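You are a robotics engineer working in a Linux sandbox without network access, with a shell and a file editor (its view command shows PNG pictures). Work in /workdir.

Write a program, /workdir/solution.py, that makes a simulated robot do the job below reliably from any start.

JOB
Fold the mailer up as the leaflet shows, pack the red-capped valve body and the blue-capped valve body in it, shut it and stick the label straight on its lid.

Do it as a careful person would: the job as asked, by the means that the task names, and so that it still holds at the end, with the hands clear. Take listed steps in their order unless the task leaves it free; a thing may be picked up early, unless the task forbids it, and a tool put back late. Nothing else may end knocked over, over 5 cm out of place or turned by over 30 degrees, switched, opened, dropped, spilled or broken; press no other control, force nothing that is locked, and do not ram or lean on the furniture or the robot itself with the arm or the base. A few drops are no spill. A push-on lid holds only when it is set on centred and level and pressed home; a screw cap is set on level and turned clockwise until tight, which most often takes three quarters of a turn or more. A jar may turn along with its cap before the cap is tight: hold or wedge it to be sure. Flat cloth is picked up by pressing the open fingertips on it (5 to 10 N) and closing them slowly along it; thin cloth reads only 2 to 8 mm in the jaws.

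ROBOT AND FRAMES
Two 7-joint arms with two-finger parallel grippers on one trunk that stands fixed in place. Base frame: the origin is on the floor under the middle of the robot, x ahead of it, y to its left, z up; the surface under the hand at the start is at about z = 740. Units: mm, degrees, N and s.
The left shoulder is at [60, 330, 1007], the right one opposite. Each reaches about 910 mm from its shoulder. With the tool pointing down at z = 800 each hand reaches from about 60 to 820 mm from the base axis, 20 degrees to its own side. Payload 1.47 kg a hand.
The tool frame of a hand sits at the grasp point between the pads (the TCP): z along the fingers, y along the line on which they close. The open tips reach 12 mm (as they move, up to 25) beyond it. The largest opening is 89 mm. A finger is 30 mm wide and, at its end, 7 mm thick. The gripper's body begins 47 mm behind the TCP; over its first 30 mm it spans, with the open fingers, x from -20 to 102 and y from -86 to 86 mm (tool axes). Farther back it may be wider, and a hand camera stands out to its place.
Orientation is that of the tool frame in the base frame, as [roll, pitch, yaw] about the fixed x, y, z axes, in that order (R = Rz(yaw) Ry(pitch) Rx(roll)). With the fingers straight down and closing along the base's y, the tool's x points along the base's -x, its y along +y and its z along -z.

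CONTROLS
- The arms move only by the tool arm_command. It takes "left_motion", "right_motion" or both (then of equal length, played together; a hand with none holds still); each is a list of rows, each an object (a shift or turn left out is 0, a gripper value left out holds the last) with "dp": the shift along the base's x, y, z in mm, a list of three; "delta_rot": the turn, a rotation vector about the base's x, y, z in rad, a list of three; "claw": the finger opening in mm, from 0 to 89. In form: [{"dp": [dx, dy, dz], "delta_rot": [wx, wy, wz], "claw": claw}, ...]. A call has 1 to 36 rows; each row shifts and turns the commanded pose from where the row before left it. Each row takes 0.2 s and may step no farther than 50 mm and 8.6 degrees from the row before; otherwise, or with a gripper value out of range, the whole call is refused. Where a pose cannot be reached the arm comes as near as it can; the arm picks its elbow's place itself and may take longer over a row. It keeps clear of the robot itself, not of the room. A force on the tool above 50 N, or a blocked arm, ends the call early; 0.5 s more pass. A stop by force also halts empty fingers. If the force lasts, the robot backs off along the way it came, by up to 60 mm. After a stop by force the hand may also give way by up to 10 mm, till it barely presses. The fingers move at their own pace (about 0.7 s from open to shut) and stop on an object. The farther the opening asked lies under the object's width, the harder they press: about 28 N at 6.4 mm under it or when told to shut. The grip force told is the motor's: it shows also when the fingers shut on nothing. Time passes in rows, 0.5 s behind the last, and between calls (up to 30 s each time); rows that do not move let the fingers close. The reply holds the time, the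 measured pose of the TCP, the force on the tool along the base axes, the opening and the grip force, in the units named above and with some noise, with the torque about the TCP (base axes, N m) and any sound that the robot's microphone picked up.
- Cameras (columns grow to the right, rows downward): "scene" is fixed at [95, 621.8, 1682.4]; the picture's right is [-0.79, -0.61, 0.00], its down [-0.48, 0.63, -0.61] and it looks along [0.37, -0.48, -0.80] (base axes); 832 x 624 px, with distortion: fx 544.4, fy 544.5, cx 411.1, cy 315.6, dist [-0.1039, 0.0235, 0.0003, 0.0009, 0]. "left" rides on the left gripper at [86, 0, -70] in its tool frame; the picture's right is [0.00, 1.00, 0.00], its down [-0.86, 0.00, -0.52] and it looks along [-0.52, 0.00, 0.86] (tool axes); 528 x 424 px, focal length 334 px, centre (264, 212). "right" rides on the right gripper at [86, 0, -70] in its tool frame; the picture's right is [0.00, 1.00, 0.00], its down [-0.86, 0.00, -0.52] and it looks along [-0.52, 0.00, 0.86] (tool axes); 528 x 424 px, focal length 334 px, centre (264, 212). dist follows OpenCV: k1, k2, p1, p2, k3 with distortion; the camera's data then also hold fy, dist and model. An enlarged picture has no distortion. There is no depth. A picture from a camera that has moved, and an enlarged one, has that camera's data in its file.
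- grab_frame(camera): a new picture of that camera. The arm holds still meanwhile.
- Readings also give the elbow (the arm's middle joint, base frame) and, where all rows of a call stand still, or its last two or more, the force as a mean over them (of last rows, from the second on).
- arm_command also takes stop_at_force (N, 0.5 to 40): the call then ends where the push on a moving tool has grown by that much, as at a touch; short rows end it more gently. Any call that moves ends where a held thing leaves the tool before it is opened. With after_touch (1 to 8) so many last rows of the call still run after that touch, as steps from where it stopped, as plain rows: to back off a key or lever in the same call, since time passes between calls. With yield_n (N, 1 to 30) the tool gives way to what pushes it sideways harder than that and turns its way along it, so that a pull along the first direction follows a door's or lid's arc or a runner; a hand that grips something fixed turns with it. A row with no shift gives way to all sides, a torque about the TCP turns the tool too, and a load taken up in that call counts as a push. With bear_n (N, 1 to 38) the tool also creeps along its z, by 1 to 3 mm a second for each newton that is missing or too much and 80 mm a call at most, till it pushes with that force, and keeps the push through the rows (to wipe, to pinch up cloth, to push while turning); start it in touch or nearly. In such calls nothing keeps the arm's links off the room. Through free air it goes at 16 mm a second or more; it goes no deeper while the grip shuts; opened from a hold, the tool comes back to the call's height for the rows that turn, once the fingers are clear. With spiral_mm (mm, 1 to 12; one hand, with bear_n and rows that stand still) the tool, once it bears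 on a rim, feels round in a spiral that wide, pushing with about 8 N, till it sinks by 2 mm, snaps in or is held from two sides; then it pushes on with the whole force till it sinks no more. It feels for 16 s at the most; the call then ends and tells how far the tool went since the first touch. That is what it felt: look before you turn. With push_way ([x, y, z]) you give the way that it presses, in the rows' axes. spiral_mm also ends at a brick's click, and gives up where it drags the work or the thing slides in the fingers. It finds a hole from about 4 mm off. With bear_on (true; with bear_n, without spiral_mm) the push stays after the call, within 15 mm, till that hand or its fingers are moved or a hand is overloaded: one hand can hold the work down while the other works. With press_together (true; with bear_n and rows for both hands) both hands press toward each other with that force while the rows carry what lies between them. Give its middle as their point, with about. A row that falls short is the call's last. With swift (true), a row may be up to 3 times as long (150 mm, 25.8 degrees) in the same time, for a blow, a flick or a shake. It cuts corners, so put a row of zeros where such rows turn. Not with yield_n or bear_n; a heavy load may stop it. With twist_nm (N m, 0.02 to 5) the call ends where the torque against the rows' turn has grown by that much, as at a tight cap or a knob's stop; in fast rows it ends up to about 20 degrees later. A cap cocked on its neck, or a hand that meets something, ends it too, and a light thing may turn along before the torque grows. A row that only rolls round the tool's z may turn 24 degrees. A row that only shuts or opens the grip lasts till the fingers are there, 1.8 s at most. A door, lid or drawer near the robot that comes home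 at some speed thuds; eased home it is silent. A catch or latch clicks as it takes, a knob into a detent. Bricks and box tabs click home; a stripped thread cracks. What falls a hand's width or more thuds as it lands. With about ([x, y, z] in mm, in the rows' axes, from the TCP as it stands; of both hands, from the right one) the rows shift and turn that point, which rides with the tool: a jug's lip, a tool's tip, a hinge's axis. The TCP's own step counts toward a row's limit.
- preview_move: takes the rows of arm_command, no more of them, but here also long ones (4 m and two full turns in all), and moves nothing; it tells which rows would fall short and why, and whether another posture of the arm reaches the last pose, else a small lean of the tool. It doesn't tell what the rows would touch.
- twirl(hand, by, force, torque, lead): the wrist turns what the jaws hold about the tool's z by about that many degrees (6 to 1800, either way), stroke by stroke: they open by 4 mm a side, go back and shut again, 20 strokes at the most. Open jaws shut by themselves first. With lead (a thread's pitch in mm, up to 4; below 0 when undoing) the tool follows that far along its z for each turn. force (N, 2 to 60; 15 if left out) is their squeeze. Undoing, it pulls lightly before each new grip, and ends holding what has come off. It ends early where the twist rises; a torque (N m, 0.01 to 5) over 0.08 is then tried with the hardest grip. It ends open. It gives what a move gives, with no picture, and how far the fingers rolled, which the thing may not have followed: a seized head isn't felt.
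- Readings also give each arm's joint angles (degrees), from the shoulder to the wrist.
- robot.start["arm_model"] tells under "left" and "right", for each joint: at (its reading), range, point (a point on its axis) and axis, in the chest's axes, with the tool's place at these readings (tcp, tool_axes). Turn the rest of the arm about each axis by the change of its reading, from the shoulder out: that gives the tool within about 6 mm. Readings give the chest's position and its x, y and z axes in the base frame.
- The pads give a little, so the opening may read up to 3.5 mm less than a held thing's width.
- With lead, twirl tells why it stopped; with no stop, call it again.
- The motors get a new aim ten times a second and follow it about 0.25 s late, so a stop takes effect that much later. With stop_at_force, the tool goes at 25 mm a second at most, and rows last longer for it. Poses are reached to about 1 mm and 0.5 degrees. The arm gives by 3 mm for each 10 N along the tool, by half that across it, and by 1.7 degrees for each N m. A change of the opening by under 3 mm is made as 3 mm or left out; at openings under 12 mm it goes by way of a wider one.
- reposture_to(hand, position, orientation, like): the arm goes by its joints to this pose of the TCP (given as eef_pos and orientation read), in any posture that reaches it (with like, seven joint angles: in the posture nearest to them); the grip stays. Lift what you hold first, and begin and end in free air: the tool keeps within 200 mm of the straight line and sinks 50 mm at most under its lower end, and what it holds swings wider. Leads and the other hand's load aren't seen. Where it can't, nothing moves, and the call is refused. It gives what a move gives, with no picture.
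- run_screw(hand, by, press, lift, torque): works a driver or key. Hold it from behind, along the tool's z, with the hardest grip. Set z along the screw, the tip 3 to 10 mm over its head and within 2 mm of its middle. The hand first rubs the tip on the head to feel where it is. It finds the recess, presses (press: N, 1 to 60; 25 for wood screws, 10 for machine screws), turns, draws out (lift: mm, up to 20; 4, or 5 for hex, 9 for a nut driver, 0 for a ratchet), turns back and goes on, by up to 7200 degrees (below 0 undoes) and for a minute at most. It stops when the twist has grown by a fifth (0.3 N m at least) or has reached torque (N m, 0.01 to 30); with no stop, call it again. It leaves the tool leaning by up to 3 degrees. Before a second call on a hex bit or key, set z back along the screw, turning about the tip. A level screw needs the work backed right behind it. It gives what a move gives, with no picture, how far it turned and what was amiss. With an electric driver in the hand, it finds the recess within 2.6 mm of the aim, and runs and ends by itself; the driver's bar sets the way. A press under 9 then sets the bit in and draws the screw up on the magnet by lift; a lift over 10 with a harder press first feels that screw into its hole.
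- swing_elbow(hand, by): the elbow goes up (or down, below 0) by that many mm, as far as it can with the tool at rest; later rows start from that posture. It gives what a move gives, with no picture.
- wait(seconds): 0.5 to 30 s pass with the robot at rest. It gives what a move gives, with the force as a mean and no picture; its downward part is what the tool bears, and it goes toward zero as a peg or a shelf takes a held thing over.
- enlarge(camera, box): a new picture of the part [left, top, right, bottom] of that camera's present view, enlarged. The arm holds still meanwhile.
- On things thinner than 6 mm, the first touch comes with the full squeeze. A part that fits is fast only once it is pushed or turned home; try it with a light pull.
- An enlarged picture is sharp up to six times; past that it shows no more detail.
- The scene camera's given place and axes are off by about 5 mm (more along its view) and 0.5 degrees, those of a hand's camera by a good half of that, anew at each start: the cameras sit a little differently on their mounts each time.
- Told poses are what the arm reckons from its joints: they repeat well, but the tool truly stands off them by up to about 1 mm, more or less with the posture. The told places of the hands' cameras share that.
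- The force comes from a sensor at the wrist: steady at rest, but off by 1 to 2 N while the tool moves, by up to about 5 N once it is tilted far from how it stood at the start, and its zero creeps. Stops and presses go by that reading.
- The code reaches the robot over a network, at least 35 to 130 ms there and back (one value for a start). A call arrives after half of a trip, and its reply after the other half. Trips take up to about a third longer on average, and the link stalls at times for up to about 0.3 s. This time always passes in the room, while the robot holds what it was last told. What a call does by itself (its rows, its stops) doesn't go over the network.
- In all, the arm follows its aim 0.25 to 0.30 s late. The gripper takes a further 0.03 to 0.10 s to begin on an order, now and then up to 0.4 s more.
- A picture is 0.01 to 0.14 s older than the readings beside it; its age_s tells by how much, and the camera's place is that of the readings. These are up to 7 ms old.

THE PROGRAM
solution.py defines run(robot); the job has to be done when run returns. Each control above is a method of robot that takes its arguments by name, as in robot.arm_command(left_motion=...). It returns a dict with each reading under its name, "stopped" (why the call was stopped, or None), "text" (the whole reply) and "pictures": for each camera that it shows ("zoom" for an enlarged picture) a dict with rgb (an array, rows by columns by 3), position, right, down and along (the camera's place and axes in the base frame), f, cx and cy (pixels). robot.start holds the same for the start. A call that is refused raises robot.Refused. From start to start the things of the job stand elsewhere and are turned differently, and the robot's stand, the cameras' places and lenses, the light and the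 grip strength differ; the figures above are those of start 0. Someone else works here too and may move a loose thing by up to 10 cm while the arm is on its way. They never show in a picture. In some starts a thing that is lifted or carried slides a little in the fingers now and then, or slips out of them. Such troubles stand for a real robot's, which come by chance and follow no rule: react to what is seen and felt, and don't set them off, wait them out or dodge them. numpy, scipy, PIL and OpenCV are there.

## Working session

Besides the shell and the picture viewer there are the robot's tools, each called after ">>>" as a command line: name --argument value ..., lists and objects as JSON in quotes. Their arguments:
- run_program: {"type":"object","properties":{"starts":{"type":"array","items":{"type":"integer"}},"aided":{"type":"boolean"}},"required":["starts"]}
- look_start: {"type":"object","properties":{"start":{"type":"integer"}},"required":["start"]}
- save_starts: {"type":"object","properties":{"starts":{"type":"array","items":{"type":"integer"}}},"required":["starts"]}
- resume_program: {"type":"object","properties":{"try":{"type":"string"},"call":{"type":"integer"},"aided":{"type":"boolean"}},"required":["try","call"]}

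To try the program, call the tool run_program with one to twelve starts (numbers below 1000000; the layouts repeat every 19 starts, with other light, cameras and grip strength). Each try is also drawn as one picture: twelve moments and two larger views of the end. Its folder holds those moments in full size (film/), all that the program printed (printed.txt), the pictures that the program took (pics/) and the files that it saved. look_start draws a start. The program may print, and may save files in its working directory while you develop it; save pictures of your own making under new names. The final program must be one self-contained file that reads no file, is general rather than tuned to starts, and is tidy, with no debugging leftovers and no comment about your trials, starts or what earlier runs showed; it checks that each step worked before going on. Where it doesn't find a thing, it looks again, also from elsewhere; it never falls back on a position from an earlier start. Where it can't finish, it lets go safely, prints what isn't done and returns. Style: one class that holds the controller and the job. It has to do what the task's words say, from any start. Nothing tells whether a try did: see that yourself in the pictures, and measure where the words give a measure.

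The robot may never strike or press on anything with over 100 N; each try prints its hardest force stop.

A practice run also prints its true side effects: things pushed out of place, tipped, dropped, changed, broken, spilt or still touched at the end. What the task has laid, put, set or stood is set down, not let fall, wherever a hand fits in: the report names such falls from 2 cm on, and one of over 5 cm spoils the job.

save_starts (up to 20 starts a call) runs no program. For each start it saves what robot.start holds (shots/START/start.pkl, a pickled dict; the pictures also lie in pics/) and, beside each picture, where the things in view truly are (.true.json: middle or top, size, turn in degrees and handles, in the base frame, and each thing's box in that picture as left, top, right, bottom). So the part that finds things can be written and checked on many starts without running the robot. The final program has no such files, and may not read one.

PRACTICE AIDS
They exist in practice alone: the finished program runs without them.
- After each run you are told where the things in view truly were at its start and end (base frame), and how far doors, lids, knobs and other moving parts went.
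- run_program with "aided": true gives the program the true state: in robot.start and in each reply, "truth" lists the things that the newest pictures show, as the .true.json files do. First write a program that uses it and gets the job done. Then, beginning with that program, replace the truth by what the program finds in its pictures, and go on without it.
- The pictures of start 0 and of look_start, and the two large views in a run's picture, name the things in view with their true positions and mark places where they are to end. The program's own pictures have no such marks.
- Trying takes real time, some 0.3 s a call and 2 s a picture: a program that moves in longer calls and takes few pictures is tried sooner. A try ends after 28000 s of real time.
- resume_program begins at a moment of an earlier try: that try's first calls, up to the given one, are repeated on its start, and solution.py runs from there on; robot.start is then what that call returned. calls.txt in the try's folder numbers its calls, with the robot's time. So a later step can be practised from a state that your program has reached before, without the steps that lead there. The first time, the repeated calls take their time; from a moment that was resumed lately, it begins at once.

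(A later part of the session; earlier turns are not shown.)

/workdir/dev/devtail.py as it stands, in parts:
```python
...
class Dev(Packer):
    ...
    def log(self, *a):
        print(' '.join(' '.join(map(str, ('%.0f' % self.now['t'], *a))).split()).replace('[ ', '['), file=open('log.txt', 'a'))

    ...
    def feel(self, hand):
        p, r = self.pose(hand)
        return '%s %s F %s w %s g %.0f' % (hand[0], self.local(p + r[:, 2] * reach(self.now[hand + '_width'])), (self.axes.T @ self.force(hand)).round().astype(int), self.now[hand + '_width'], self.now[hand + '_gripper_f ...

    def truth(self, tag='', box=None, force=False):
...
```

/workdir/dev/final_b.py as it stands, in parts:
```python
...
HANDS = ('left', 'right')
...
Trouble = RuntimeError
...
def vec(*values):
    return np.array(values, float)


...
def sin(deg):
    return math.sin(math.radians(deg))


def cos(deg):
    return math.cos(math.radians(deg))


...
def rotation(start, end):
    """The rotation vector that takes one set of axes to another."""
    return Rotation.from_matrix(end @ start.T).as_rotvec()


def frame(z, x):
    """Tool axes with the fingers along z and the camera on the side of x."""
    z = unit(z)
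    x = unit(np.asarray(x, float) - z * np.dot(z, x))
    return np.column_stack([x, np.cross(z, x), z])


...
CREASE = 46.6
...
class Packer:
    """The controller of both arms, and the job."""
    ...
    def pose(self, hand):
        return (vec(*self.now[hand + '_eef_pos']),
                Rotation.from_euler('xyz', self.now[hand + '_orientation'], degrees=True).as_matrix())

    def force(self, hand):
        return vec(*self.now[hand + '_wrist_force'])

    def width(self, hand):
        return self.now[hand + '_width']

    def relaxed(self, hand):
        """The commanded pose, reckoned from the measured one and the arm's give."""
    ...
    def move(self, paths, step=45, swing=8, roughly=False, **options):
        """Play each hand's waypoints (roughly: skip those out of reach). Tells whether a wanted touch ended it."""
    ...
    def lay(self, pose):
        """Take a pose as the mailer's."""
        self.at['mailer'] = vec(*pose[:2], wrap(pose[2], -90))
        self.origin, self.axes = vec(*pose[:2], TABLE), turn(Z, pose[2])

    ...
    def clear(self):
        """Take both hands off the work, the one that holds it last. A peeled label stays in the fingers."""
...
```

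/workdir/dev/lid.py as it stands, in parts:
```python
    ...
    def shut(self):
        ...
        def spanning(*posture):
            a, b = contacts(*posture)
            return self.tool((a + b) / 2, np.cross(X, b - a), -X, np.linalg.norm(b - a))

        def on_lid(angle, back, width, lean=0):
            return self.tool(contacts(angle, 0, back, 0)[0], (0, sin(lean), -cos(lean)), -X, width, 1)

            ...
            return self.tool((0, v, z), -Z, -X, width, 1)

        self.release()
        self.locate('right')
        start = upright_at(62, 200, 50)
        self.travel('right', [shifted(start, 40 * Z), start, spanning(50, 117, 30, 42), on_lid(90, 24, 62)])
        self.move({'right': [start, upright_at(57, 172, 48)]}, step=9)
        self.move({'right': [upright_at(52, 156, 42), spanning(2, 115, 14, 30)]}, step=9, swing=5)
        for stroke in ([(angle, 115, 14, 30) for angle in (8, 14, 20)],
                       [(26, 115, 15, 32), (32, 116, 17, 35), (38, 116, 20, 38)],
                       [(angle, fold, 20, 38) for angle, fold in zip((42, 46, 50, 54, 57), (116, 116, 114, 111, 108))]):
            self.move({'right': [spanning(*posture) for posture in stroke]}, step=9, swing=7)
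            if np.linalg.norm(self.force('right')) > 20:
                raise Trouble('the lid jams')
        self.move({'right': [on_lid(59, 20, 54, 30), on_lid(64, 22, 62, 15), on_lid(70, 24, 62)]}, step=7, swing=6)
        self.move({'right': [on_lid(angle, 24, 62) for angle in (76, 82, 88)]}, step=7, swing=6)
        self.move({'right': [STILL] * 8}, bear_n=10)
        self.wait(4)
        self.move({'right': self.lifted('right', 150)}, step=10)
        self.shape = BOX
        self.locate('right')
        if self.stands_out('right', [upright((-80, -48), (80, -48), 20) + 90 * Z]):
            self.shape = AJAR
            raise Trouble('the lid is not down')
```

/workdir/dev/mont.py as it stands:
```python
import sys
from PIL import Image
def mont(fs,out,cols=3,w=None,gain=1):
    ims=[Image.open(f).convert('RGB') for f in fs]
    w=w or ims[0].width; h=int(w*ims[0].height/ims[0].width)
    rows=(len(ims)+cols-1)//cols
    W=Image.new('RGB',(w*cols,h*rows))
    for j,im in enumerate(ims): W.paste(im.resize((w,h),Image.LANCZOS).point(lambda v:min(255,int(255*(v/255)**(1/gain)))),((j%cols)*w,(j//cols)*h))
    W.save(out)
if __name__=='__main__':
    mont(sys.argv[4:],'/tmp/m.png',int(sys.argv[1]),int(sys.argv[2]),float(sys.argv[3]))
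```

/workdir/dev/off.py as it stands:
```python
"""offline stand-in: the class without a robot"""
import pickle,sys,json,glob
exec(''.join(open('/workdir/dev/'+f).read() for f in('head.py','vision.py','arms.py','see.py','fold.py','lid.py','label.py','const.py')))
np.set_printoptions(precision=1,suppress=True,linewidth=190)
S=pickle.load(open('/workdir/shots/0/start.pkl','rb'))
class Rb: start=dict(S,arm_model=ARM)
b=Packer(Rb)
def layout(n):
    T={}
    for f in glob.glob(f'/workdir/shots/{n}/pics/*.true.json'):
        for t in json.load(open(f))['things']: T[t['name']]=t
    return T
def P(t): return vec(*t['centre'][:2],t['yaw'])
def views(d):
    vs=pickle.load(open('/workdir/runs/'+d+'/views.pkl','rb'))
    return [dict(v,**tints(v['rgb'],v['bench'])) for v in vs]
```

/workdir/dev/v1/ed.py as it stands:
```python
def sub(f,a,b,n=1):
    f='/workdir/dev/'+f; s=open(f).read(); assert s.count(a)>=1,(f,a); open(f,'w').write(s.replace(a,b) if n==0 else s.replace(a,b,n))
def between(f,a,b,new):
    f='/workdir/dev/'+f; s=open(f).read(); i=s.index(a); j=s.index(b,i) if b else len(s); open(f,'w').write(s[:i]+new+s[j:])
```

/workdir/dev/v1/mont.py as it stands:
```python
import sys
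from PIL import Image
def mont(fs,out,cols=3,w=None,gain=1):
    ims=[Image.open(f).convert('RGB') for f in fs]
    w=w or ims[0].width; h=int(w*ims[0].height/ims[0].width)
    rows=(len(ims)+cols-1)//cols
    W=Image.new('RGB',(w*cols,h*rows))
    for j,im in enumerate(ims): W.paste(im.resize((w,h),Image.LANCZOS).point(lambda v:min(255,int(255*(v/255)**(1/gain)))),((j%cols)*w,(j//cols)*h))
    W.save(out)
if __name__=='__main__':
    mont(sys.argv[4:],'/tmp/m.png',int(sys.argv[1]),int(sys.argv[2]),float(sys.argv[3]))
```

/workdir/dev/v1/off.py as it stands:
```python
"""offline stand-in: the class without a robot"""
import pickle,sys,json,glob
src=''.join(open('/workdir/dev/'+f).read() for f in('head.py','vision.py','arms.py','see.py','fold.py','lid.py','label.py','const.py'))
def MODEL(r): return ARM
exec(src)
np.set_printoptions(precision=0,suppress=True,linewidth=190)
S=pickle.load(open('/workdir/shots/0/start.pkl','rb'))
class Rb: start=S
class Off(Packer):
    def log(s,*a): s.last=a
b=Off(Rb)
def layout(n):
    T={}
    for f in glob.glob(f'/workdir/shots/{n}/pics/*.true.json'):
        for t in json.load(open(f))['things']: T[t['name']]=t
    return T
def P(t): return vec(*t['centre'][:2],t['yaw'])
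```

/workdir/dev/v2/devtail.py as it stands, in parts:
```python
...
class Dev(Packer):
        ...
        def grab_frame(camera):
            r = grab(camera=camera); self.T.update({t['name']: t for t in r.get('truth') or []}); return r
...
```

>>> resume_program --try "096_start1027" --call 318 --aided true

```text
start 1027: the program ran to its end; ended at 647 s after 39 calls; force stops 0; side effects: none; picture: runs/098_start1027/film.png
truly, at the start (base frame, mm): mailer middle [512.0, -7.0, 741.0], turned -84.0 degrees; red-capped valve body middle [693.0, 255.0, 767.0], turned 63.0 degrees; mailer inside top [516.0, -7.0, 743.0], turned -84.0 degrees; blue-capped valve body middle [667.0, 352.0, 767.0], turned 175.0 degrees; label middle [636.0, -392.0, 815.0], turned -66.0 degrees; mailer left inner wall middle [489.0, 218.0, 741.0], turned to 0.0 degrees (shut 90.0, open 0.0); mailer left wall top middle [493.0, 179.0, 741.0], turned to 0.0 degrees (shut 90.0, open 0.0); mailer right front ear middle [442.0, -140.0, 741.0], turned to -0.0 degrees (shut 90.0, open 0.0); mailer left outer wall middle [497.0, 138.0, 741.0], turned to -0.0 degrees (shut 90.0, open 0.0); mailer right wall top middle [530.0, -193.0, 741.0], turned to 0.0 degrees (shut 90.0, open 0.0); mailer right outer wall middle [526.0, -152.0, 741.0], turned to -0.0 degrees (shut 90.0, open 0.0); mailer right inner wall middle [534.0, -233.0, 741.0], turned to 0.0 degrees (shut 90.0, open 0.0); mailer left front ear middle [417.0, 109.0, 741.0], turned to -0.0 degrees (shut 90.0, open 0.0); mailer left back ear middle [581.0, 126.0, 741.0], turned to 0.0 degrees (shut 90.0, open 0.0); mailer front wall middle [428.0, -15.0, 741.0], turned to -0.0 degrees (shut 90.0, open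 0.0); mailer right back ear middle [606.0, -124.0, 741.0], turned to 0.0 degrees (shut 90.0, open 0.0)
truly, at the end (base frame, mm): mailer middle [495.0, 95.0, 741.0], turned -89.0 degrees; red-capped valve body middle [500.0, 54.0, 770.0], turned 91.0 degrees; mailer inside top [499.0, 95.0, 743.0], turned -89.0 degrees; blue-capped valve body middle [502.0, 135.0, 770.0], turned 92.0 degrees; label middle [636.0, -392.0, 815.0], turned -66.0 degrees; mailer left wall top middle [492.0, 200.0, 817.0], turned to 83.5 degrees (shut 90.0, open 0.0); mailer right wall top middle [497.0, -10.0, 817.0], turned to 86.7 degrees (shut 90.0, open 0.0); mailer left lid wing middle [496.0, 191.0, 788.0], turned to 92.3 degrees (shut 90.0, open 0.0); mailer left front ear middle [466.0, 200.0, 778.0], turned to 89.4 degrees (shut 90.0, open 0.0); mailer left outer wall middle [492.0, 204.0, 779.0], turned to 89.7 degrees (shut 90.0, open 0.0); mailer left inner wall middle [492.0, 197.0, 781.0], turned to 95.9 degrees (shut 90.0, open 0.0); mailer right lid wing middle [500.0, 0.0, 788.0], turned to 94.5 degrees (shut 90.0, open 0.0); mailer left back ear middle [518.0, 201.0, 777.0], turned to 89.4 degrees (shut 90.0, open 0.0); mailer right outer wall middle [497.0, -13.0, 779.0], turned to 89.6 degrees (shut 90.0, open 0.0); mailer lid middle [495.0, 95.0, 815.0], turned to 91.5 degrees (shut 90.0, open 0.0); mailer back wall middle [540.0, 96.0, 779.0], turned to 91.0 degrees (shut 90.0, open 0.0)
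truly, parts that move: mailer left inner wall turns from 90 (shut) to 0 (open) degrees: 0 at the start, 0 to 110.2 on the way, 95.9 at the end; mailer left wall top turns from 90 (shut) to 0 (open) degrees: 0 at the start, 0 to 100.3 on the way, 83.5 at the end; mailer right front ear turns from 90 (shut) to 0 (open) degrees: -0 at the start, -0 to 149.3 on the way, 89.4 at the end; mailer left outer wall turns from 90 (shut) to 0 (open) degrees: -0 at the start, -0.1 to 90.3 on the way, 89.7 at the end; mailer right wall top turns from 90 (shut) to 0 (open) degrees: 0 at the start, -0.1 to 99.6 on the way, 86.7 at the end; mailer right outer wall turns from 90 (shut) to 0 (open) degrees: -0 at the start, -0.1 to 90.3 on the way, 89.6 at the end; mailer right inner wall turns from 90 (shut) to 0 (open) degrees: 0 at the start, -0.1 to 109.7 on the way, 92.7 at the end; mailer left front ear turns from 90 (shut) to 0 (open) degrees: -0 at the start, -0 to 149.9 on the way, 89.4 at the end
```

```bash
cd /workdir; cut -c1-135 runs/098_start1027/log.txt; cd runs/098_start1027/pics; python3 ../../../dev/mont.py 4 400 1.3 $(ls *zoom*.png | head -8)
```

```text
600 #### 12 shutting the lid
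600 start 492,94,741/-88/0 bw=89 fw=90 liw=97 llw=110 lwt=83 l=5 tf=50
608 fit card [493.4 95.9 -88.4] 0.68 true [492. 94. -88.]
618 . shut r [0.5 32.6 171.7] F [-1 -1 3] w 46.7 g 1
618 492,94,741/-88/0 bw=90 fw=90 liw=97 llw=92 lwt=83 l=10 riw=92 rlw=94 rwt=87 tf=67
619 . shut r [-0.2 30.3 156.5] F [1 -3 7] w 30.0 g 2
619 493,94,741/-88/0 bw=88 fw=90 liw=97 llw=92 lwt=83 l=11 riw=92 rlw=94 rwt=87 tf=104
621 . shut r [-0.2 9.2 146.9] F [1 -2 6] w 30.4 g 1
621 493,94,741/-88/0 bw=90 fw=90 liw=97 llw=92 lwt=83 l=19 riw=92 rlw=94 rwt=87 tf=111
623 . shut r [-1.5 -11.1 126.4] F [1 -4 8] w 36.1 g 3
623 494,95,741/-89/0 bw=90 fw=90 liw=96 llw=92 lwt=83 l=37 riw=92 rlw=94 rwt=87 tf=115
624 . shut r [-1.7 -23.5 103.8] F [-3 0 4] w 39.1 g 1
624 495,95,741/-89/0 bw=90 fw=89 liw=96 llw=92 lwt=84 l=55 riw=93 rlw=94 rwt=87 tf=110
627 . shut r [-1.3 -43.9 100.6] F [-2 -1 3] w 62.3 g 1
627 495,95,741/-89/0 bw=91 fw=89 liw=96 llw=92 lwt=84 l=67 riw=93 rlw=94 rwt=87 tf=107
628 . shut r [-1.4 -48.7 79.6] F [-2 -1 2] w 61.9 g 1
628 495,95,741/-89/0 bw=91 fw=89 liw=96 llw=92 lwt=84 l=87 riw=93 rlw=94 rwt=87 tf=93
631 . shut r [-1.6 -44.5 71.9] F [-1 2 9] w 63.5 g 3
631 495,95,741/-89/0 bw=91 fw=89 liw=96 llw=92 lwt=84 l=92 riw=93 rlw=94 rwt=87 tf=88
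637 . shut r [-0.8 -48.3 126.1] F [-1 -1 0] w 61.9 g 0
637 495,95,741/-89/0 bw=91 fw=89 liw=96 llw=92 lwt=84 l=92 riw=93 rlw=94 rwt=87 tf=88
642 fit card [493.6 95. -88.8] 0.89 true [495. 95. -89.]
647 stands_out right False
647 end 495,95,741/-89/0 bw=91 liw=96 llw=92 lwt=84 l=92 rlw=94 rwt=87 label 636,-392,815/-66/0
```

View /tmp/m.png

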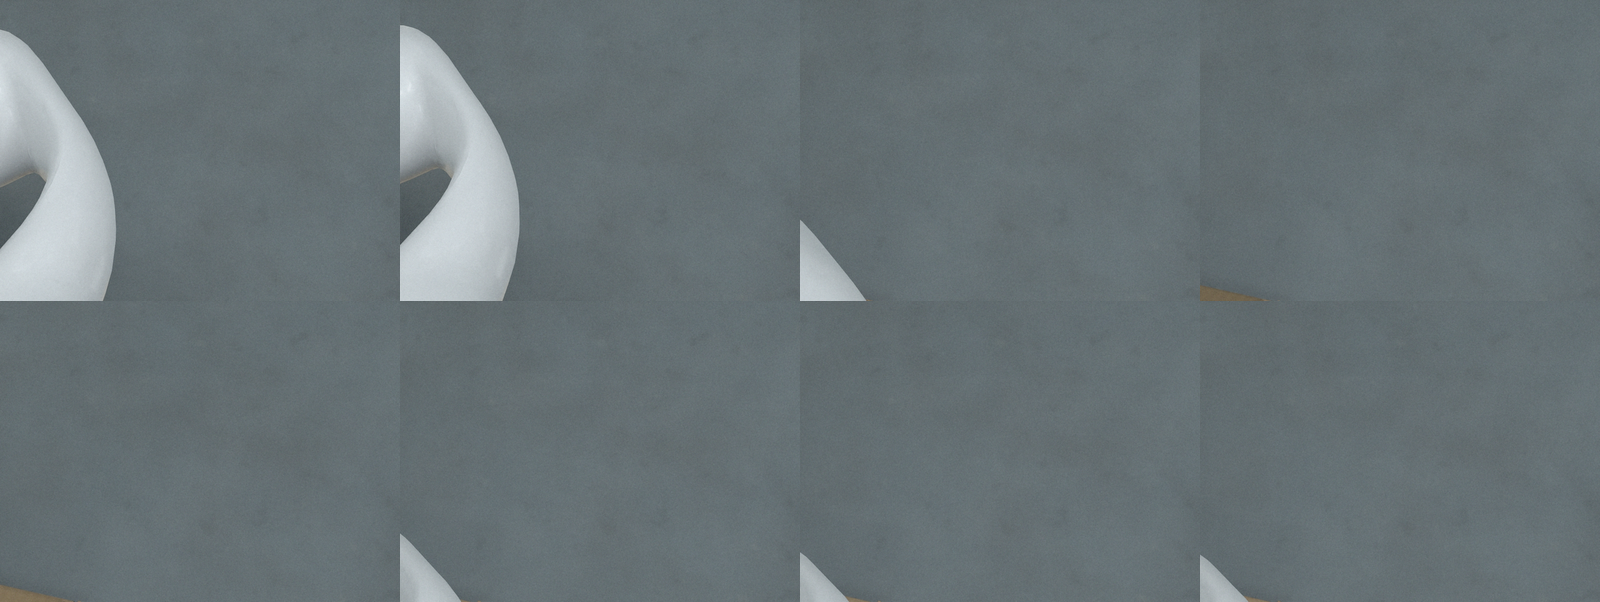

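```bash
cd /workdir; cat > dev/x7.py <<'E'
def _attempt(self, what, step, *a):
    self.lay(vec(492.3,94.3,-88.4)); self.aim = {h: self.relaxed(h) for h in HANDS}; self.T['x']=1; self.truth('start', force=True)
    self.log(self.feel('right'), np.degrees(rotation(self.axes @ frame(-Z,-X), self.pose('right')[1]))@self.axes)
    self.robot.grab_frame(camera='right')
    return False
Dev.attempt = _attempt
E
dev/rs 097 1027 12 13 x7.py
```

```text
resume at call 345
```

>>> resume_program --try "096_start1027" --call 330 --aided true

```text
start 1027: the program ran to its end; ended at 618 s after 3 calls; force stops 0; side effects: fo box lid is still touched; fo box flap is still touched; picture: runs/099_start1027/film.png
truly, at the start (base frame, mm): mailer middle [512.0, -7.0, 741.0], turned -84.0 degrees; red-capped valve body middle [693.0, 255.0, 767.0], turned 63.0 degrees; mailer inside top [516.0, -7.0, 743.0], turned -84.0 degrees; blue-capped valve body middle [667.0, 352.0, 767.0], turned 175.0 degrees; label middle [636.0, -392.0, 815.0], turned -66.0 degrees; mailer left inner wall middle [489.0, 218.0, 741.0], turned to 0.0 degrees (shut 90.0, open 0.0); mailer left wall top middle [493.0, 179.0, 741.0], turned to 0.0 degrees (shut 90.0, open 0.0); mailer right front ear middle [442.0, -140.0, 741.0], turned to -0.0 degrees (shut 90.0, open 0.0); mailer left outer wall middle [497.0, 138.0, 741.0], turned to -0.0 degrees (shut 90.0, open 0.0); mailer right wall top middle [530.0, -193.0, 741.0], turned to 0.0 degrees (shut 90.0, open 0.0); mailer right outer wall middle [526.0, -152.0, 741.0], turned to -0.0 degrees (shut 90.0, open 0.0); mailer right inner wall middle [534.0, -233.0, 741.0], turned to 0.0 degrees (shut 90.0, open 0.0); mailer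 left front ear middle [417.0, 109.0, 741.0], turned to -0.0 degrees (shut 90.0, open 0.0); mailer left back ear middle [581.0, 126.0, 741.0], turned to 0.0 degrees (shut 90.0, open 0.0); mailer front wall middle [428.0, -15.0, 741.0], turned to -0.0 degrees (shut 90.0, open 0.0); mailer right back ear middle [606.0, -124.0, 741.0], turned to 0.0 degrees (shut 90.0, open 0.0)
truly, at the end (base frame, mm): mailer middle [492.0, 94.0, 741.0], turned -88.0 degrees; label middle [636.0, -392.0, 815.0], turned -66.0 degrees; mailer tuck flap middle [483.0, 94.0, 878.0], turned to 111.7 degrees (shut 90.0, open 0.0); mailer lid middle [523.0, 95.0, 859.0], turned to 19.4 degrees (shut 90.0, open 0.0); mailer left lid wing middle [496.0, 190.0, 848.0], turned to 93.7 degrees (shut 90.0, open 0.0); mailer right lid wing middle [501.0, 0.0, 848.0], turned to 94.5 degrees (shut 90.0, open 0.0); mailer back wall middle [539.0, 96.0, 779.0], turned to 90.4 degrees (shut 90.0, open 0.0); mailer left wall top middle [489.0, 199.0, 817.0], turned to 82.8 degrees (shut 90.0, open 0.0); mailer front wall middle [446.0, 93.0, 779.0], turned to 90.0 degrees (shut 90.0, open 0.0); mailer left outer wall middle [489.0, 203.0, 779.0], turned to 89.7 degrees (shut 90.0, open 0.0); mailer right outer wall middle [496.0, -14.0, 779.0], turned to 89.6 degrees (shut 90.0, open 0.0)
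truly, parts that move: mailer left inner wall turns from 90 (shut) to 0 (open) degrees: 0 at the start, 0 to 96.8 on the way, 96.6 at the end; mailer left wall top turns from 90 (shut) to 0 (open) degrees: 0 at the start, 0 to 82.8 on the way, 82.8 at the end; mailer right front ear turns from 90 (shut) to 0 (open) degrees: -0 at the start, -0 to -0 on the way, -0 at the end; mailer left outer wall turns from 90 (shut) to 0 (open) degrees: -0 at the start, -0 to 89.7 on the way, 89.7 at the end; mailer right wall top turns from 90 (shut) to 0 (open) degrees: 0 at the start, 0 to 87.1 on the way, 87 at the end; mailer right outer wall turns from 90 (shut) to 0 (open) degrees: -0 at the start, -0 to 89.6 on the way, 89.6 at the end; mailer right inner wall turns from 90 (shut) to 0 (open) degrees: 0 at the start, 0 to 0 on the way, 0 at the end; mailer left front ear turns from 90 (shut) to 0 (open) degrees: -0 at the start, -0 to -0 on the way, -0 at the end
NOT DONE shutting the lid
```

>>> resume_program --try "096_start1027" --call 332 --aided true

```text
start 1027: the program ran to its end; ended at 622 s after 3 calls; force stops 0; side effects: fo box lid is still touched; fo box flap is still touched; picture: runs/100_start1027/film.png
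truly, at the start (base frame, mm): mailer middle [512.0, -7.0, 741.0], turned -84.0 degrees; red-capped valve body middle [693.0, 255.0, 767.0], turned 63.0 degrees; mailer inside top [516.0, -7.0, 743.0], turned -84.0 degrees; blue-capped valve body middle [667.0, 352.0, 767.0], turned 175.0 degrees; label middle [636.0, -392.0, 815.0], turned -66.0 degrees; mailer left inner wall middle [489.0, 218.0, 741.0], turned to 0.0 degrees (shut 90.0, open 0.0); mailer left wall top middle [493.0, 179.0, 741.0], turned to 0.0 degrees (shut 90.0, open 0.0); mailer right front ear middle [442.0, -140.0, 741.0], turned to -0.0 degrees (shut 90.0, open 0.0); mailer left outer wall middle [497.0, 138.0, 741.0], turned to -0.0 degrees (shut 90.0, open 0.0); mailer right wall top middle [530.0, -193.0, 741.0], turned to 0.0 degrees (shut 90.0, open 0.0); mailer right outer wall middle [526.0, -152.0, 741.0], turned to -0.0 degrees (shut 90.0, open 0.0); mailer right inner wall middle [534.0, -233.0, 741.0], turned to 0.0 degrees (shut 90.0, open 0.0); mailer left front ear middle [417.0, 109.0, 741.0], turned to -0.0 degrees (shut 90.0, open 0.0); mailer left back ear middle [581.0, 126.0, 741.0], turned to 0.0 degrees (shut 90.0, open 0.0); mailer front wall middle [428.0, -15.0, 741.0], turned to -0.0 degrees (shut 90.0, open 0.0); mailer right back ear middle [606.0, -124.0, 741.0], turned to 0.0 degrees (shut 90.0, open 0.0)
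truly, at the end (base frame, mm): mailer middle [493.0, 95.0, 742.0], turned -89.0 degrees; red-capped valve body middle [498.0, 53.0, 770.0], turned 91.0 degrees; blue-capped valve body middle [501.0, 134.0, 770.0], turned 93.0 degrees; label middle [636.0, -392.0, 815.0], turned -66.0 degrees; mailer tuck flap middle [461.0, 94.0, 849.0], turned to 111.6 degrees (shut 90.0, open 0.0); mailer lid middle [506.0, 95.0, 849.0], turned to 43.8 degrees (shut 90.0, open 0.0); mailer front wall middle [447.0, 93.0, 779.0], turned to 91.0 degrees (shut 90.0, open 0.0); mailer left lid wing middle [486.0, 190.0, 828.0], turned to 93.7 degrees (shut 90.0, open 0.0); mailer right lid wing middle [491.0, 0.0, 828.0], turned to 94.5 degrees (shut 90.0, open 0.0); mailer left wall top middle [490.0, 200.0, 817.0], turned to 83.1 degrees (shut 90.0, open 0.0); mailer back wall middle [539.0, 96.0, 780.0], turned to 91.0 degrees (shut 90.0, open 0.0); mailer right wall top middle [495.0, -11.0, 817.0], turned to 86.9 degrees (shut 90.0, open 0.0); mailer left inner wall middle [490.0, 196.0, 781.0], turned to 96.3 degrees (shut 90.0, open 0.0); mailer right inner wall middle [496.0, -7.0, 781.0], turned to 92.6 degrees (shut 90.0, open 0.0); mailer right front ear middle [470.0, -11.0, 777.0], turned to 89.4 degrees (shut 90.0, open 0.0); mailer left outer wall middle [490.0, 203.0, 779.0], turned to 89.7 degrees (shut 90.0, open 0.0)
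truly, parts that move: mailer left inner wall turns from 90 (shut) to 0 (open) degrees: 0 at the start, 0 to 96.8 on the way, 96.3 at the end; mailer left wall top turns from 90 (shut) to 0 (open) degrees: 0 at the start, 0 to 83.1 on the way, 83.1 at the end; mailer right front ear turns from 90 (shut) to 0 (open) degrees: -0 at the start, -0 to 89.4 on the way, 89.4 at the end; mailer left outer wall turns from 90 (shut) to 0 (open) degrees: -0 at the start, -0 to 89.7 on the way, 89.7 at the end; mailer right wall top turns from 90 (shut) to 0 (open) degrees: 0 at the start, 0 to 86.9 on the way, 86.9 at the end; mailer right outer wall turns from 90 (shut) to 0 (open) degrees: -0 at the start, -0 to -0 on the way, -0 at the end; mailer right inner wall turns from 90 (shut) to 0 (open) degrees: 0 at the start, 0 to 92.6 on the way, 92.6 at the end; mailer left front ear turns from 90 (shut) to 0 (open) degrees: -0 at the start, -0 to -0 on the way, -0 at the end
NOT DONE shutting the lid
```

```bash
cd /workdir; cut -c1-135 runs/099_start1027/log.txt runs/100_start1027/log.txt; python3 dev/mont.py 2 600 1.5 runs/099_start1027/pics/*right.png runs/100_start1027/pics/*right.png; ls runs/099_start1027/pics
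```

```text
618 #### 12 shutting the lid
618 start 492,94,741/-88/0 bw=90 fw=90 llw=94 lwt=83 l=20 rlw=94 rwt=87 tf=112
618 r [-1.9 9.8 147.8] F [0 -2 6] w 30.0 g 0 [15.1 0.1 -0. ]
618 TROUBLE shutting the lid
622 #### 12 shutting the lid
622 start 493,95,742/-89/0 bw=91 fw=91 liw=96 llw=94 lwt=83 l=44 riw=93 rlw=94 rwt=87 tf=112
622 r [-3.1 -19.6 113.4] F [0 1 16] w 46.0 g 24 [43.1 0.5 -0.2]
622 TROUBLE shutting the lid
381_scene.json
381_scene.png
382_right.json
382_right.png
```

View /tmp/m.png

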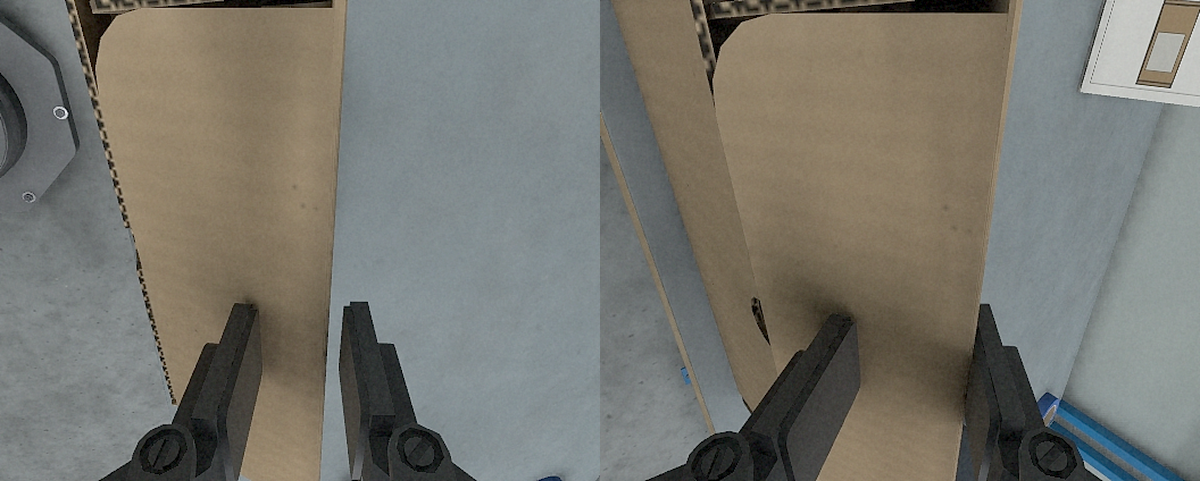

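>>> resume_program --try "096_start1027" --call 331 --aided true

```text
start 1027: the program ran to its end; ended at 620 s after 3 calls; force stops 0; side effects: fo box lid is still touched; fo box flap is still touched; picture: runs/101_start1027/film.png
truly, at the start (base frame, mm): mailer middle [512.0, -7.0, 741.0], turned -84.0 degrees; red-capped valve body middle [693.0, 255.0, 767.0], turned 63.0 degrees; mailer inside top [516.0, -7.0, 743.0], turned -84.0 degrees; blue-capped valve body middle [667.0, 352.0, 767.0], turned 175.0 degrees; label middle [636.0, -392.0, 815.0], turned -66.0 degrees; mailer left inner wall middle [489.0, 218.0, 741.0], turned to 0.0 degrees (shut 90.0, open 0.0); mailer left wall top middle [493.0, 179.0, 741.0], turned to 0.0 degrees (shut 90.0, open 0.0); mailer right front ear middle [442.0, -140.0, 741.0], turned to -0.0 degrees (shut 90.0, open 0.0); mailer left outer wall middle [497.0, 138.0, 741.0], turned to -0.0 degrees (shut 90.0, open 0.0); mailer right wall top middle [530.0, -193.0, 741.0], turned to 0.0 degrees (shut 90.0, open 0.0); mailer right outer wall middle [526.0, -152.0, 741.0], turned to -0.0 degrees (shut 90.0, open 0.0); mailer right inner wall middle [534.0, -233.0, 741.0], turned to 0.0 degrees (shut 90.0, open 0.0); mailer left front ear middle [417.0, 109.0, 741.0], turned to -0.0 degrees (shut 90.0, open 0.0); mailer left back ear middle [581.0, 126.0, 741.0], turned to 0.0 degrees (shut 90.0, open 0.0); mailer front wall middle [428.0, -15.0, 741.0], turned to -0.0 degrees (shut 90.0, open 0.0); mailer right back ear middle [606.0, -124.0, 741.0], turned to 0.0 degrees (shut 90.0, open 0.0)
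truly, at the end (base frame, mm): mailer middle [493.0, 94.0, 741.0], turned -88.0 degrees; red-capped valve body middle [498.0, 53.0, 770.0], turned 92.0 degrees; blue-capped valve body middle [501.0, 133.0, 770.0], turned 93.0 degrees; label middle [636.0, -392.0, 815.0], turned -66.0 degrees; mailer tuck flap middle [469.0, 94.0, 859.0], turned to 115.0 degrees (shut 90.0, open 0.0); mailer lid middle [512.0, 95.0, 853.0], turned to 35.3 degrees (shut 90.0, open 0.0); mailer left lid wing middle [488.0, 189.0, 836.0], turned to 93.7 degrees (shut 90.0, open 0.0); mailer front wall middle [446.0, 93.0, 779.0], turned to 90.0 degrees (shut 90.0, open 0.0); mailer right lid wing middle [494.0, -1.0, 836.0], turned to 94.5 degrees (shut 90.0, open 0.0); mailer left wall top middle [490.0, 199.0, 817.0], turned to 82.8 degrees (shut 90.0, open 0.0); mailer back wall middle [539.0, 96.0, 779.0], turned to 90.6 degrees (shut 90.0, open 0.0); mailer right wall top middle [496.0, -11.0, 817.0], turned to 87.0 degrees (shut 90.0, open 0.0); mailer left inner wall middle [490.0, 196.0, 781.0], turned to 96.6 degrees (shut 90.0, open 0.0); mailer right inner wall middle [496.0, -7.0, 780.0], turned to 92.4 degrees (shut 90.0, open 0.0); mailer left outer wall middle [490.0, 203.0, 779.0], turned to 89.7 degrees (shut 90.0, open 0.0); mailer right front ear middle [470.0, -12.0, 777.0], turned to 89.4 degrees (shut 90.0, open 0.0)
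truly, parts that move: mailer left inner wall turns from 90 (shut) to 0 (open) degrees: 0 at the start, 0 to 96.8 on the way, 96.6 at the end; mailer left wall top turns from 90 (shut) to 0 (open) degrees: 0 at the start, 0 to 82.8 on the way, 82.8 at the end; mailer right front ear turns from 90 (shut) to 0 (open) degrees: -0 at the start, -0 to 89.4 on the way, 89.4 at the end; mailer left outer wall turns from 90 (shut) to 0 (open) degrees: -0 at the start, -0 to 89.7 on the way, 89.7 at the end; mailer right wall top turns from 90 (shut) to 0 (open) degrees: 0 at the start, 0 to 87 on the way, 87 at the end; mailer right outer wall turns from 90 (shut) to 0 (open) degrees: -0 at the start, -0 to -0 on the way, -0 at the end; mailer right inner wall turns from 90 (shut) to 0 (open) degrees: 0 at the start, 0 to 92.4 on the way, 92.4 at the end; mailer left front ear turns from 90 (shut) to 0 (open) degrees: -0 at the start, -0 to -0 on the way, -0 at the end
NOT DONE shutting the lid
```

```bash
cd /workdir; cut -c1-135 runs/101_start1027/log.txt; for d in runs/08[2-7]* runs/095* runs/097*; do grep -h 'shut r' $d/log.txt | sed -n '4,5p' | awk -v d=${d#runs/} '{printf "%s", (NR==1? d" ":"| "); $1=$2=$3=$4=""; printf "%s ", $0} END{if(NR) print ""}'; done | cut -c1-120 | tail -24
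```

```text
620 #### 12 shutting the lid
620 start 493,94,741/-88/0 bw=91 fw=90 liw=97 llw=94 lwt=83 l=35 riw=92 rlw=94 rwt=87 tf=115
620 r [-2.8 -9.8 126.1] F [0 -3 6] w 38.4 g 5 [30.7 0.1 0.1]
620 TROUBLE shutting the lid
083_start44     [-1.5 -10.7 124.4] F [2 -4 6] w 36.8 g 4 |     [-1.7 -24.1 103.9] F [2 -4 5] w 40.3 g 2 
083_start45     [-1.2 -10.3 124. ] F [0 -2 4] w 36.7 g 1 |     [-0.9 -24.3 102.7] F [0 -2 4] w 40.0 g 3 
083_start46     [-0.8 -10.8 125.3] F [1 -3 7] w 40.4 g 3 |     [-0.7 -25.7 102.6] F [-1 -2 4] w 41.2 g 2 
083_start47     [-1.3 -10.3 124.2] F [0 0 5] w 37.7 g 3 |     [-1.3 -24.4 103.4] F [0 -1 5] w 37.7 g 3 
083_start48     [-1.2 -10.7 124. ] F [0 -1 5] w 38.0 g 3 |     [-1.3 -25.3 103.4] F [1 -2 6] w 38.0 g 4 
084_start50     [-1.2 -10.8 123.5] F [-2 -1 3] w 37.2 g 2 |     [-1.3 -24.2 103.2] F [-3 0 2] w 39.6 g 3 
084_start52     [-1.9 -10.8 123.9] F [1 0 4] w 36.7 g 2 |     [-2. -25.4 102.8] F [0 0 3] w 38.3 g 4 
084_start53     [-0.9 -9.8 124.2] F [0 -1 5] w 37.1 g 1 |     [-0.8 -24.1 103.3] F [0 0 4] w 38.4 g 4 
084_start55     [-1.2 -10.5 123.9] F [1 -1 5] w 37.4 g 5 |     [0. -24.4 101.4] F [1 -1 2] w 39.6 g 0 
084_start56     [-1.1 -10.2 123.4] F [-1 -1 5] w 35.7 g 1 |     [-0.7 -24.6 103.8] F [0 -2 5] w 40.8 g 5 
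087_start49     [-0.6 -10.1 122.9] F [0 -2 5] w 35.2 g 4 |     [-0.7 -23.6 103.3] F [0 -1 5] w 38.8 g 3 
087_start51     [-1.7 -10.6 124.4] F [1 0 4] w 36.8 g 2 |     [-1.7 -24.1 103.1] F [-1 2 3] w 38.7 g 2 
087_start54     [-1.6 -11.4 123.8] F [0 0 4] w 36.8 g 1 |     [-1. -24.7 102.3] F [-1 0 4] w 40.7 g 2 
087_start57     [-1.5 -10.2 124.3] F [1 -2 5] w 37.7 g 2 |     [-1.6 -24. 103.6] F [0 -3 5] w 38.1 g 3 
087_start58     [-1.2 -10.5 124.6] F [1 -1 5] w 36.8 g 4 |     [-1.2 -24.2 103.8] F [-1 0 4] w 40.4 g 2 
087_start59     [-1. -9.8 124.2] F [1 -1 4] w 36.0 g 5 |     [-1. -23.6 104.2] F [0 0 4] w 40.0 g 2 
087_start60     [-1.8 -11. 124.6] F [1 -2 6] w 38.0 g 2 |     [-1.7 -25.6 102.2] F [0 -2 4] w 37.7 g 1 
087_start61     [-1.1 -10.8 123.4] F [-1 -3 4] w 36.4 g 0 |     [-0.8 -24.5 103.6] F [-1 -1 5] w 38.5 g 4 
095_start1012     [-0.7 -9.4 122.2] F [0 -2 5] w 30.4 g 0 |     [-0.7 -24.4 102.1] F [1 -1 4] w 38.8 g 4 
095_start1015     [-0.7 -9.9 123.9] F [0 -1 4] w 36.7 g 2 |     [-0.7 -24.5 102.9] F [-1 -1 4] w 37.6 g 4 
095_start1020     [-1.6 -9.3 125. ] F [1 -1 6] w 36.4 g 4 |     [-1.6 -23. 104.2] F [-1 2 3] w 40.0 g 3 
095_start1021     [-1.4 -11.3 125.4] F [2 -4 9] w 38.9 g 6 |     [-2. -25.9 102.6] F [-1 -4 4] w 37.9 g 1 
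095_start41     [-2.2 -12.2 124. ] F [1 -3 5] w 38.4 g 2 |     [-1.5 -26.2 102.5] F [1 -3 3] w 38.0 g 0 
097_start1027     [-1. -11.3 127. ] F [1 -4 9] w 37.2 g 5 |     [-0.9 -25.7 102.3] F [-2 -3 4] w 39.1 g 1 
```

```bash
cd /workdir/dev; cat > /tmp/e.py <<'E'
from ed import *
between('lid.py',"        for stroke in ([(angle, 115, 14, 30)","        self.move({'right': [on_lid(angle, 24, 62) for","""        for stroke in ([spanning(angle, 115, 14, 30) for angle in (8, 14, 20)],
                       [spanning(26, 115, 15, 32), spanning(32, 116, 17, 35), spanning(38, 116, 20, 38)],
                       [spanning(angle, 116, 20, 38) for angle in (42, 46, 50, 53, 56)]):
            self.move({'right': stroke}, step=9, swing=7)
            if np.linalg.norm(self.force('right')) > 14 or self.width('right') > stroke[-1][2] + 7:
                raise Trouble('the lid jams')
        self.move({'right': [spanning(57, 108, 20, 38), on_lid(59, 20, 54, 30), on_lid(64, 22, 62, 15),
                             on_lid(70, 24, 62)]}, step=7, swing=6)
""")
E
PYTHONPATH=. python3 /tmp/e.py; cd ..; cat > dev/x7.py <<'E'
_att = Dev.attempt
def _attempt(self, what, step, *a):
    self.held = {}; self.lay(vec(493.5,95,-89)); self.aim = {h: self.relaxed(h) for h in HANDS}; self.T['x']=1
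    Packer.clear(self); self.truth('cleared', force=True)
    return _att(self, what, step, *a)
Dev.attempt = _attempt
E
V="shut" dev/rs 097 1027 12 13 x7.py; python3 - <<'E'
import sys; sys.path.insert(0,'dev')
from off import *
def contacts(angle, fold, back, front):
    lid, flap = (vec(0, -sin(a), cos(a)) for a in (angle, angle + fold))
    corner = vec(0, CREASE, 76.2) + 88.1 * lid
    return corner - back * lid - 1.4 * np.cross(X, lid), corner + front * flap - 1.4 * np.cross(X, flap)
for p in (20,115,14,30),(38,116,20,38),(57,108,20,38):
    a,b=contacts(*p); print(p,np.linalg.norm(b-a))
E
grep -h 'shut r' runs/08[2-7]*/log.txt runs/09[57]*/log.txt | awk '{for(i=1;i<NF;i++) if($i=="w") w=$(i+1); print w}' | awk '$1<36{print int($1)}' | sort -n | uniq -c | tr '\n' ' '
```

```text
resume at call 345
(20, 115, 14, 30) 29.295638635925844
(38, 116, 20, 38) 36.4592707674605
(57, 108, 20, 38) 39.16474298925455
      5 28      19 29      42 30       1 31       3 35 
```

>>> resume_program --try "096_start1027" --call 332 --aided true

```text
start 1027: the program ran to its end; ended at 787 s after 131 calls; force stops 0; side effects: none; picture: runs/102_start1027/film.png
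truly, at the start (base frame, mm): mailer middle [512.0, -7.0, 741.0], turned -84.0 degrees; red-capped valve body middle [693.0, 255.0, 767.0], turned 63.0 degrees; mailer inside top [516.0, -7.0, 743.0], turned -84.0 degrees; blue-capped valve body middle [667.0, 352.0, 767.0], turned 175.0 degrees; label middle [636.0, -392.0, 815.0], turned -66.0 degrees; mailer left inner wall middle [489.0, 218.0, 741.0], turned to 0.0 degrees (shut 90.0, open 0.0); mailer left wall top middle [493.0, 179.0, 741.0], turned to 0.0 degrees (shut 90.0, open 0.0); mailer right front ear middle [442.0, -140.0, 741.0], turned to -0.0 degrees (shut 90.0, open 0.0); mailer left outer wall middle [497.0, 138.0, 741.0], turned to -0.0 degrees (shut 90.0, open 0.0); mailer right wall top middle [530.0, -193.0, 741.0], turned to 0.0 degrees (shut 90.0, open 0.0); mailer right outer wall middle [526.0, -152.0, 741.0], turned to -0.0 degrees (shut 90.0, open 0.0); mailer right inner wall middle [534.0, -233.0, 741.0], turned to 0.0 degrees (shut 90.0, open 0.0); mailer left front ear middle [417.0, 109.0, 741.0], turned to -0.0 degrees (shut 90.0, open 0.0); mailer left back ear middle [581.0, 126.0, 741.0], turned to 0.0 degrees (shut 90.0, open 0.0); mailer front wall middle [428.0, -15.0, 741.0], turned to -0.0 degrees (shut 90.0, open 0.0); mailer right back ear middle [606.0, -124.0, 741.0], turned to 0.0 degrees (shut 90.0, open 0.0)
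truly, at the end (base frame, mm): mailer middle [504.0, 95.0, 741.0], turned -90.0 degrees; red-capped valve body middle [506.0, 54.0, 770.0], turned 91.0 degrees; blue-capped valve body middle [510.0, 135.0, 770.0], turned 92.0 degrees; label middle [636.0, -392.0, 815.0], turned -66.0 degrees; mailer left lid wing middle [498.0, 191.0, 820.0], turned to 93.6 degrees (shut 90.0, open 0.0); mailer left wall top middle [504.0, 201.0, 817.0], turned to 83.5 degrees (shut 90.0, open 0.0); mailer tuck flap middle [445.0, 95.0, 859.0], turned to 53.3 degrees (shut 90.0, open 0.0); mailer left outer wall middle [504.0, 204.0, 779.0], turned to 89.7 degrees (shut 90.0, open 0.0); mailer left inner wall middle [504.0, 197.0, 781.0], turned to 95.9 degrees (shut 90.0, open 0.0); mailer lid middle [513.0, 96.0, 843.0], turned to 52.8 degrees (shut 90.0, open 0.0); mailer front wall middle [458.0, 95.0, 779.0], turned to 91.0 degrees (shut 90.0, open 0.0); mailer back wall middle [550.0, 96.0, 779.0], turned to 91.0 degrees (shut 90.0, open 0.0); label feeder middle [679.0, -372.0, 777.0], turned -66.0 degrees; mailer right wall top middle [505.0, -10.0, 817.0], turned to 86.7 degrees (shut 90.0, open 0.0); mailer right lid wing middle [499.0, 1.0, 820.0], turned to 94.4 degrees (shut 90.0, open 0.0); mailer right outer wall middle [505.0, -13.0, 779.0], turned to 89.7 degrees (shut 90.0, open 0.0)
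truly, parts that move: mailer left inner wall turns from 90 (shut) to 0 (open) degrees: 0 at the start, 0 to 96.8 on the way, 95.9 at the end; mailer left wall top turns from 90 (shut) to 0 (open) degrees: 0 at the start, 0 to 83.5 on the way, 83.5 at the end; mailer right front ear turns from 90 (shut) to 0 (open) degrees: -0 at the start, -0 to 89.4 on the way, 89.4 at the end; mailer left outer wall turns from 90 (shut) to 0 (open) degrees: -0 at the start, -0 to 89.7 on the way, 89.7 at the end; mailer right wall top turns from 90 (shut) to 0 (open) degrees: 0 at the start, 0 to 86.9 on the way, 86.7 at the end; mailer right outer wall turns from 90 (shut) to 0 (open) degrees: -0 at the start, -0 to 89.7 on the way, 89.7 at the end; mailer right inner wall turns from 90 (shut) to 0 (open) degrees: 0 at the start, 0 to 92.7 on the way, 92.7 at the end; mailer left front ear turns from 90 (shut) to 0 (open) degrees: -0 at the start, -0 to -0 on the way, -0 at the end
Trouble in shutting the lid: the lid is not down.
Trouble in shutting the lid: the lid is not down.
Trouble in shutting the lid: the lid is not down.
NOT DONE shutting the lid
```

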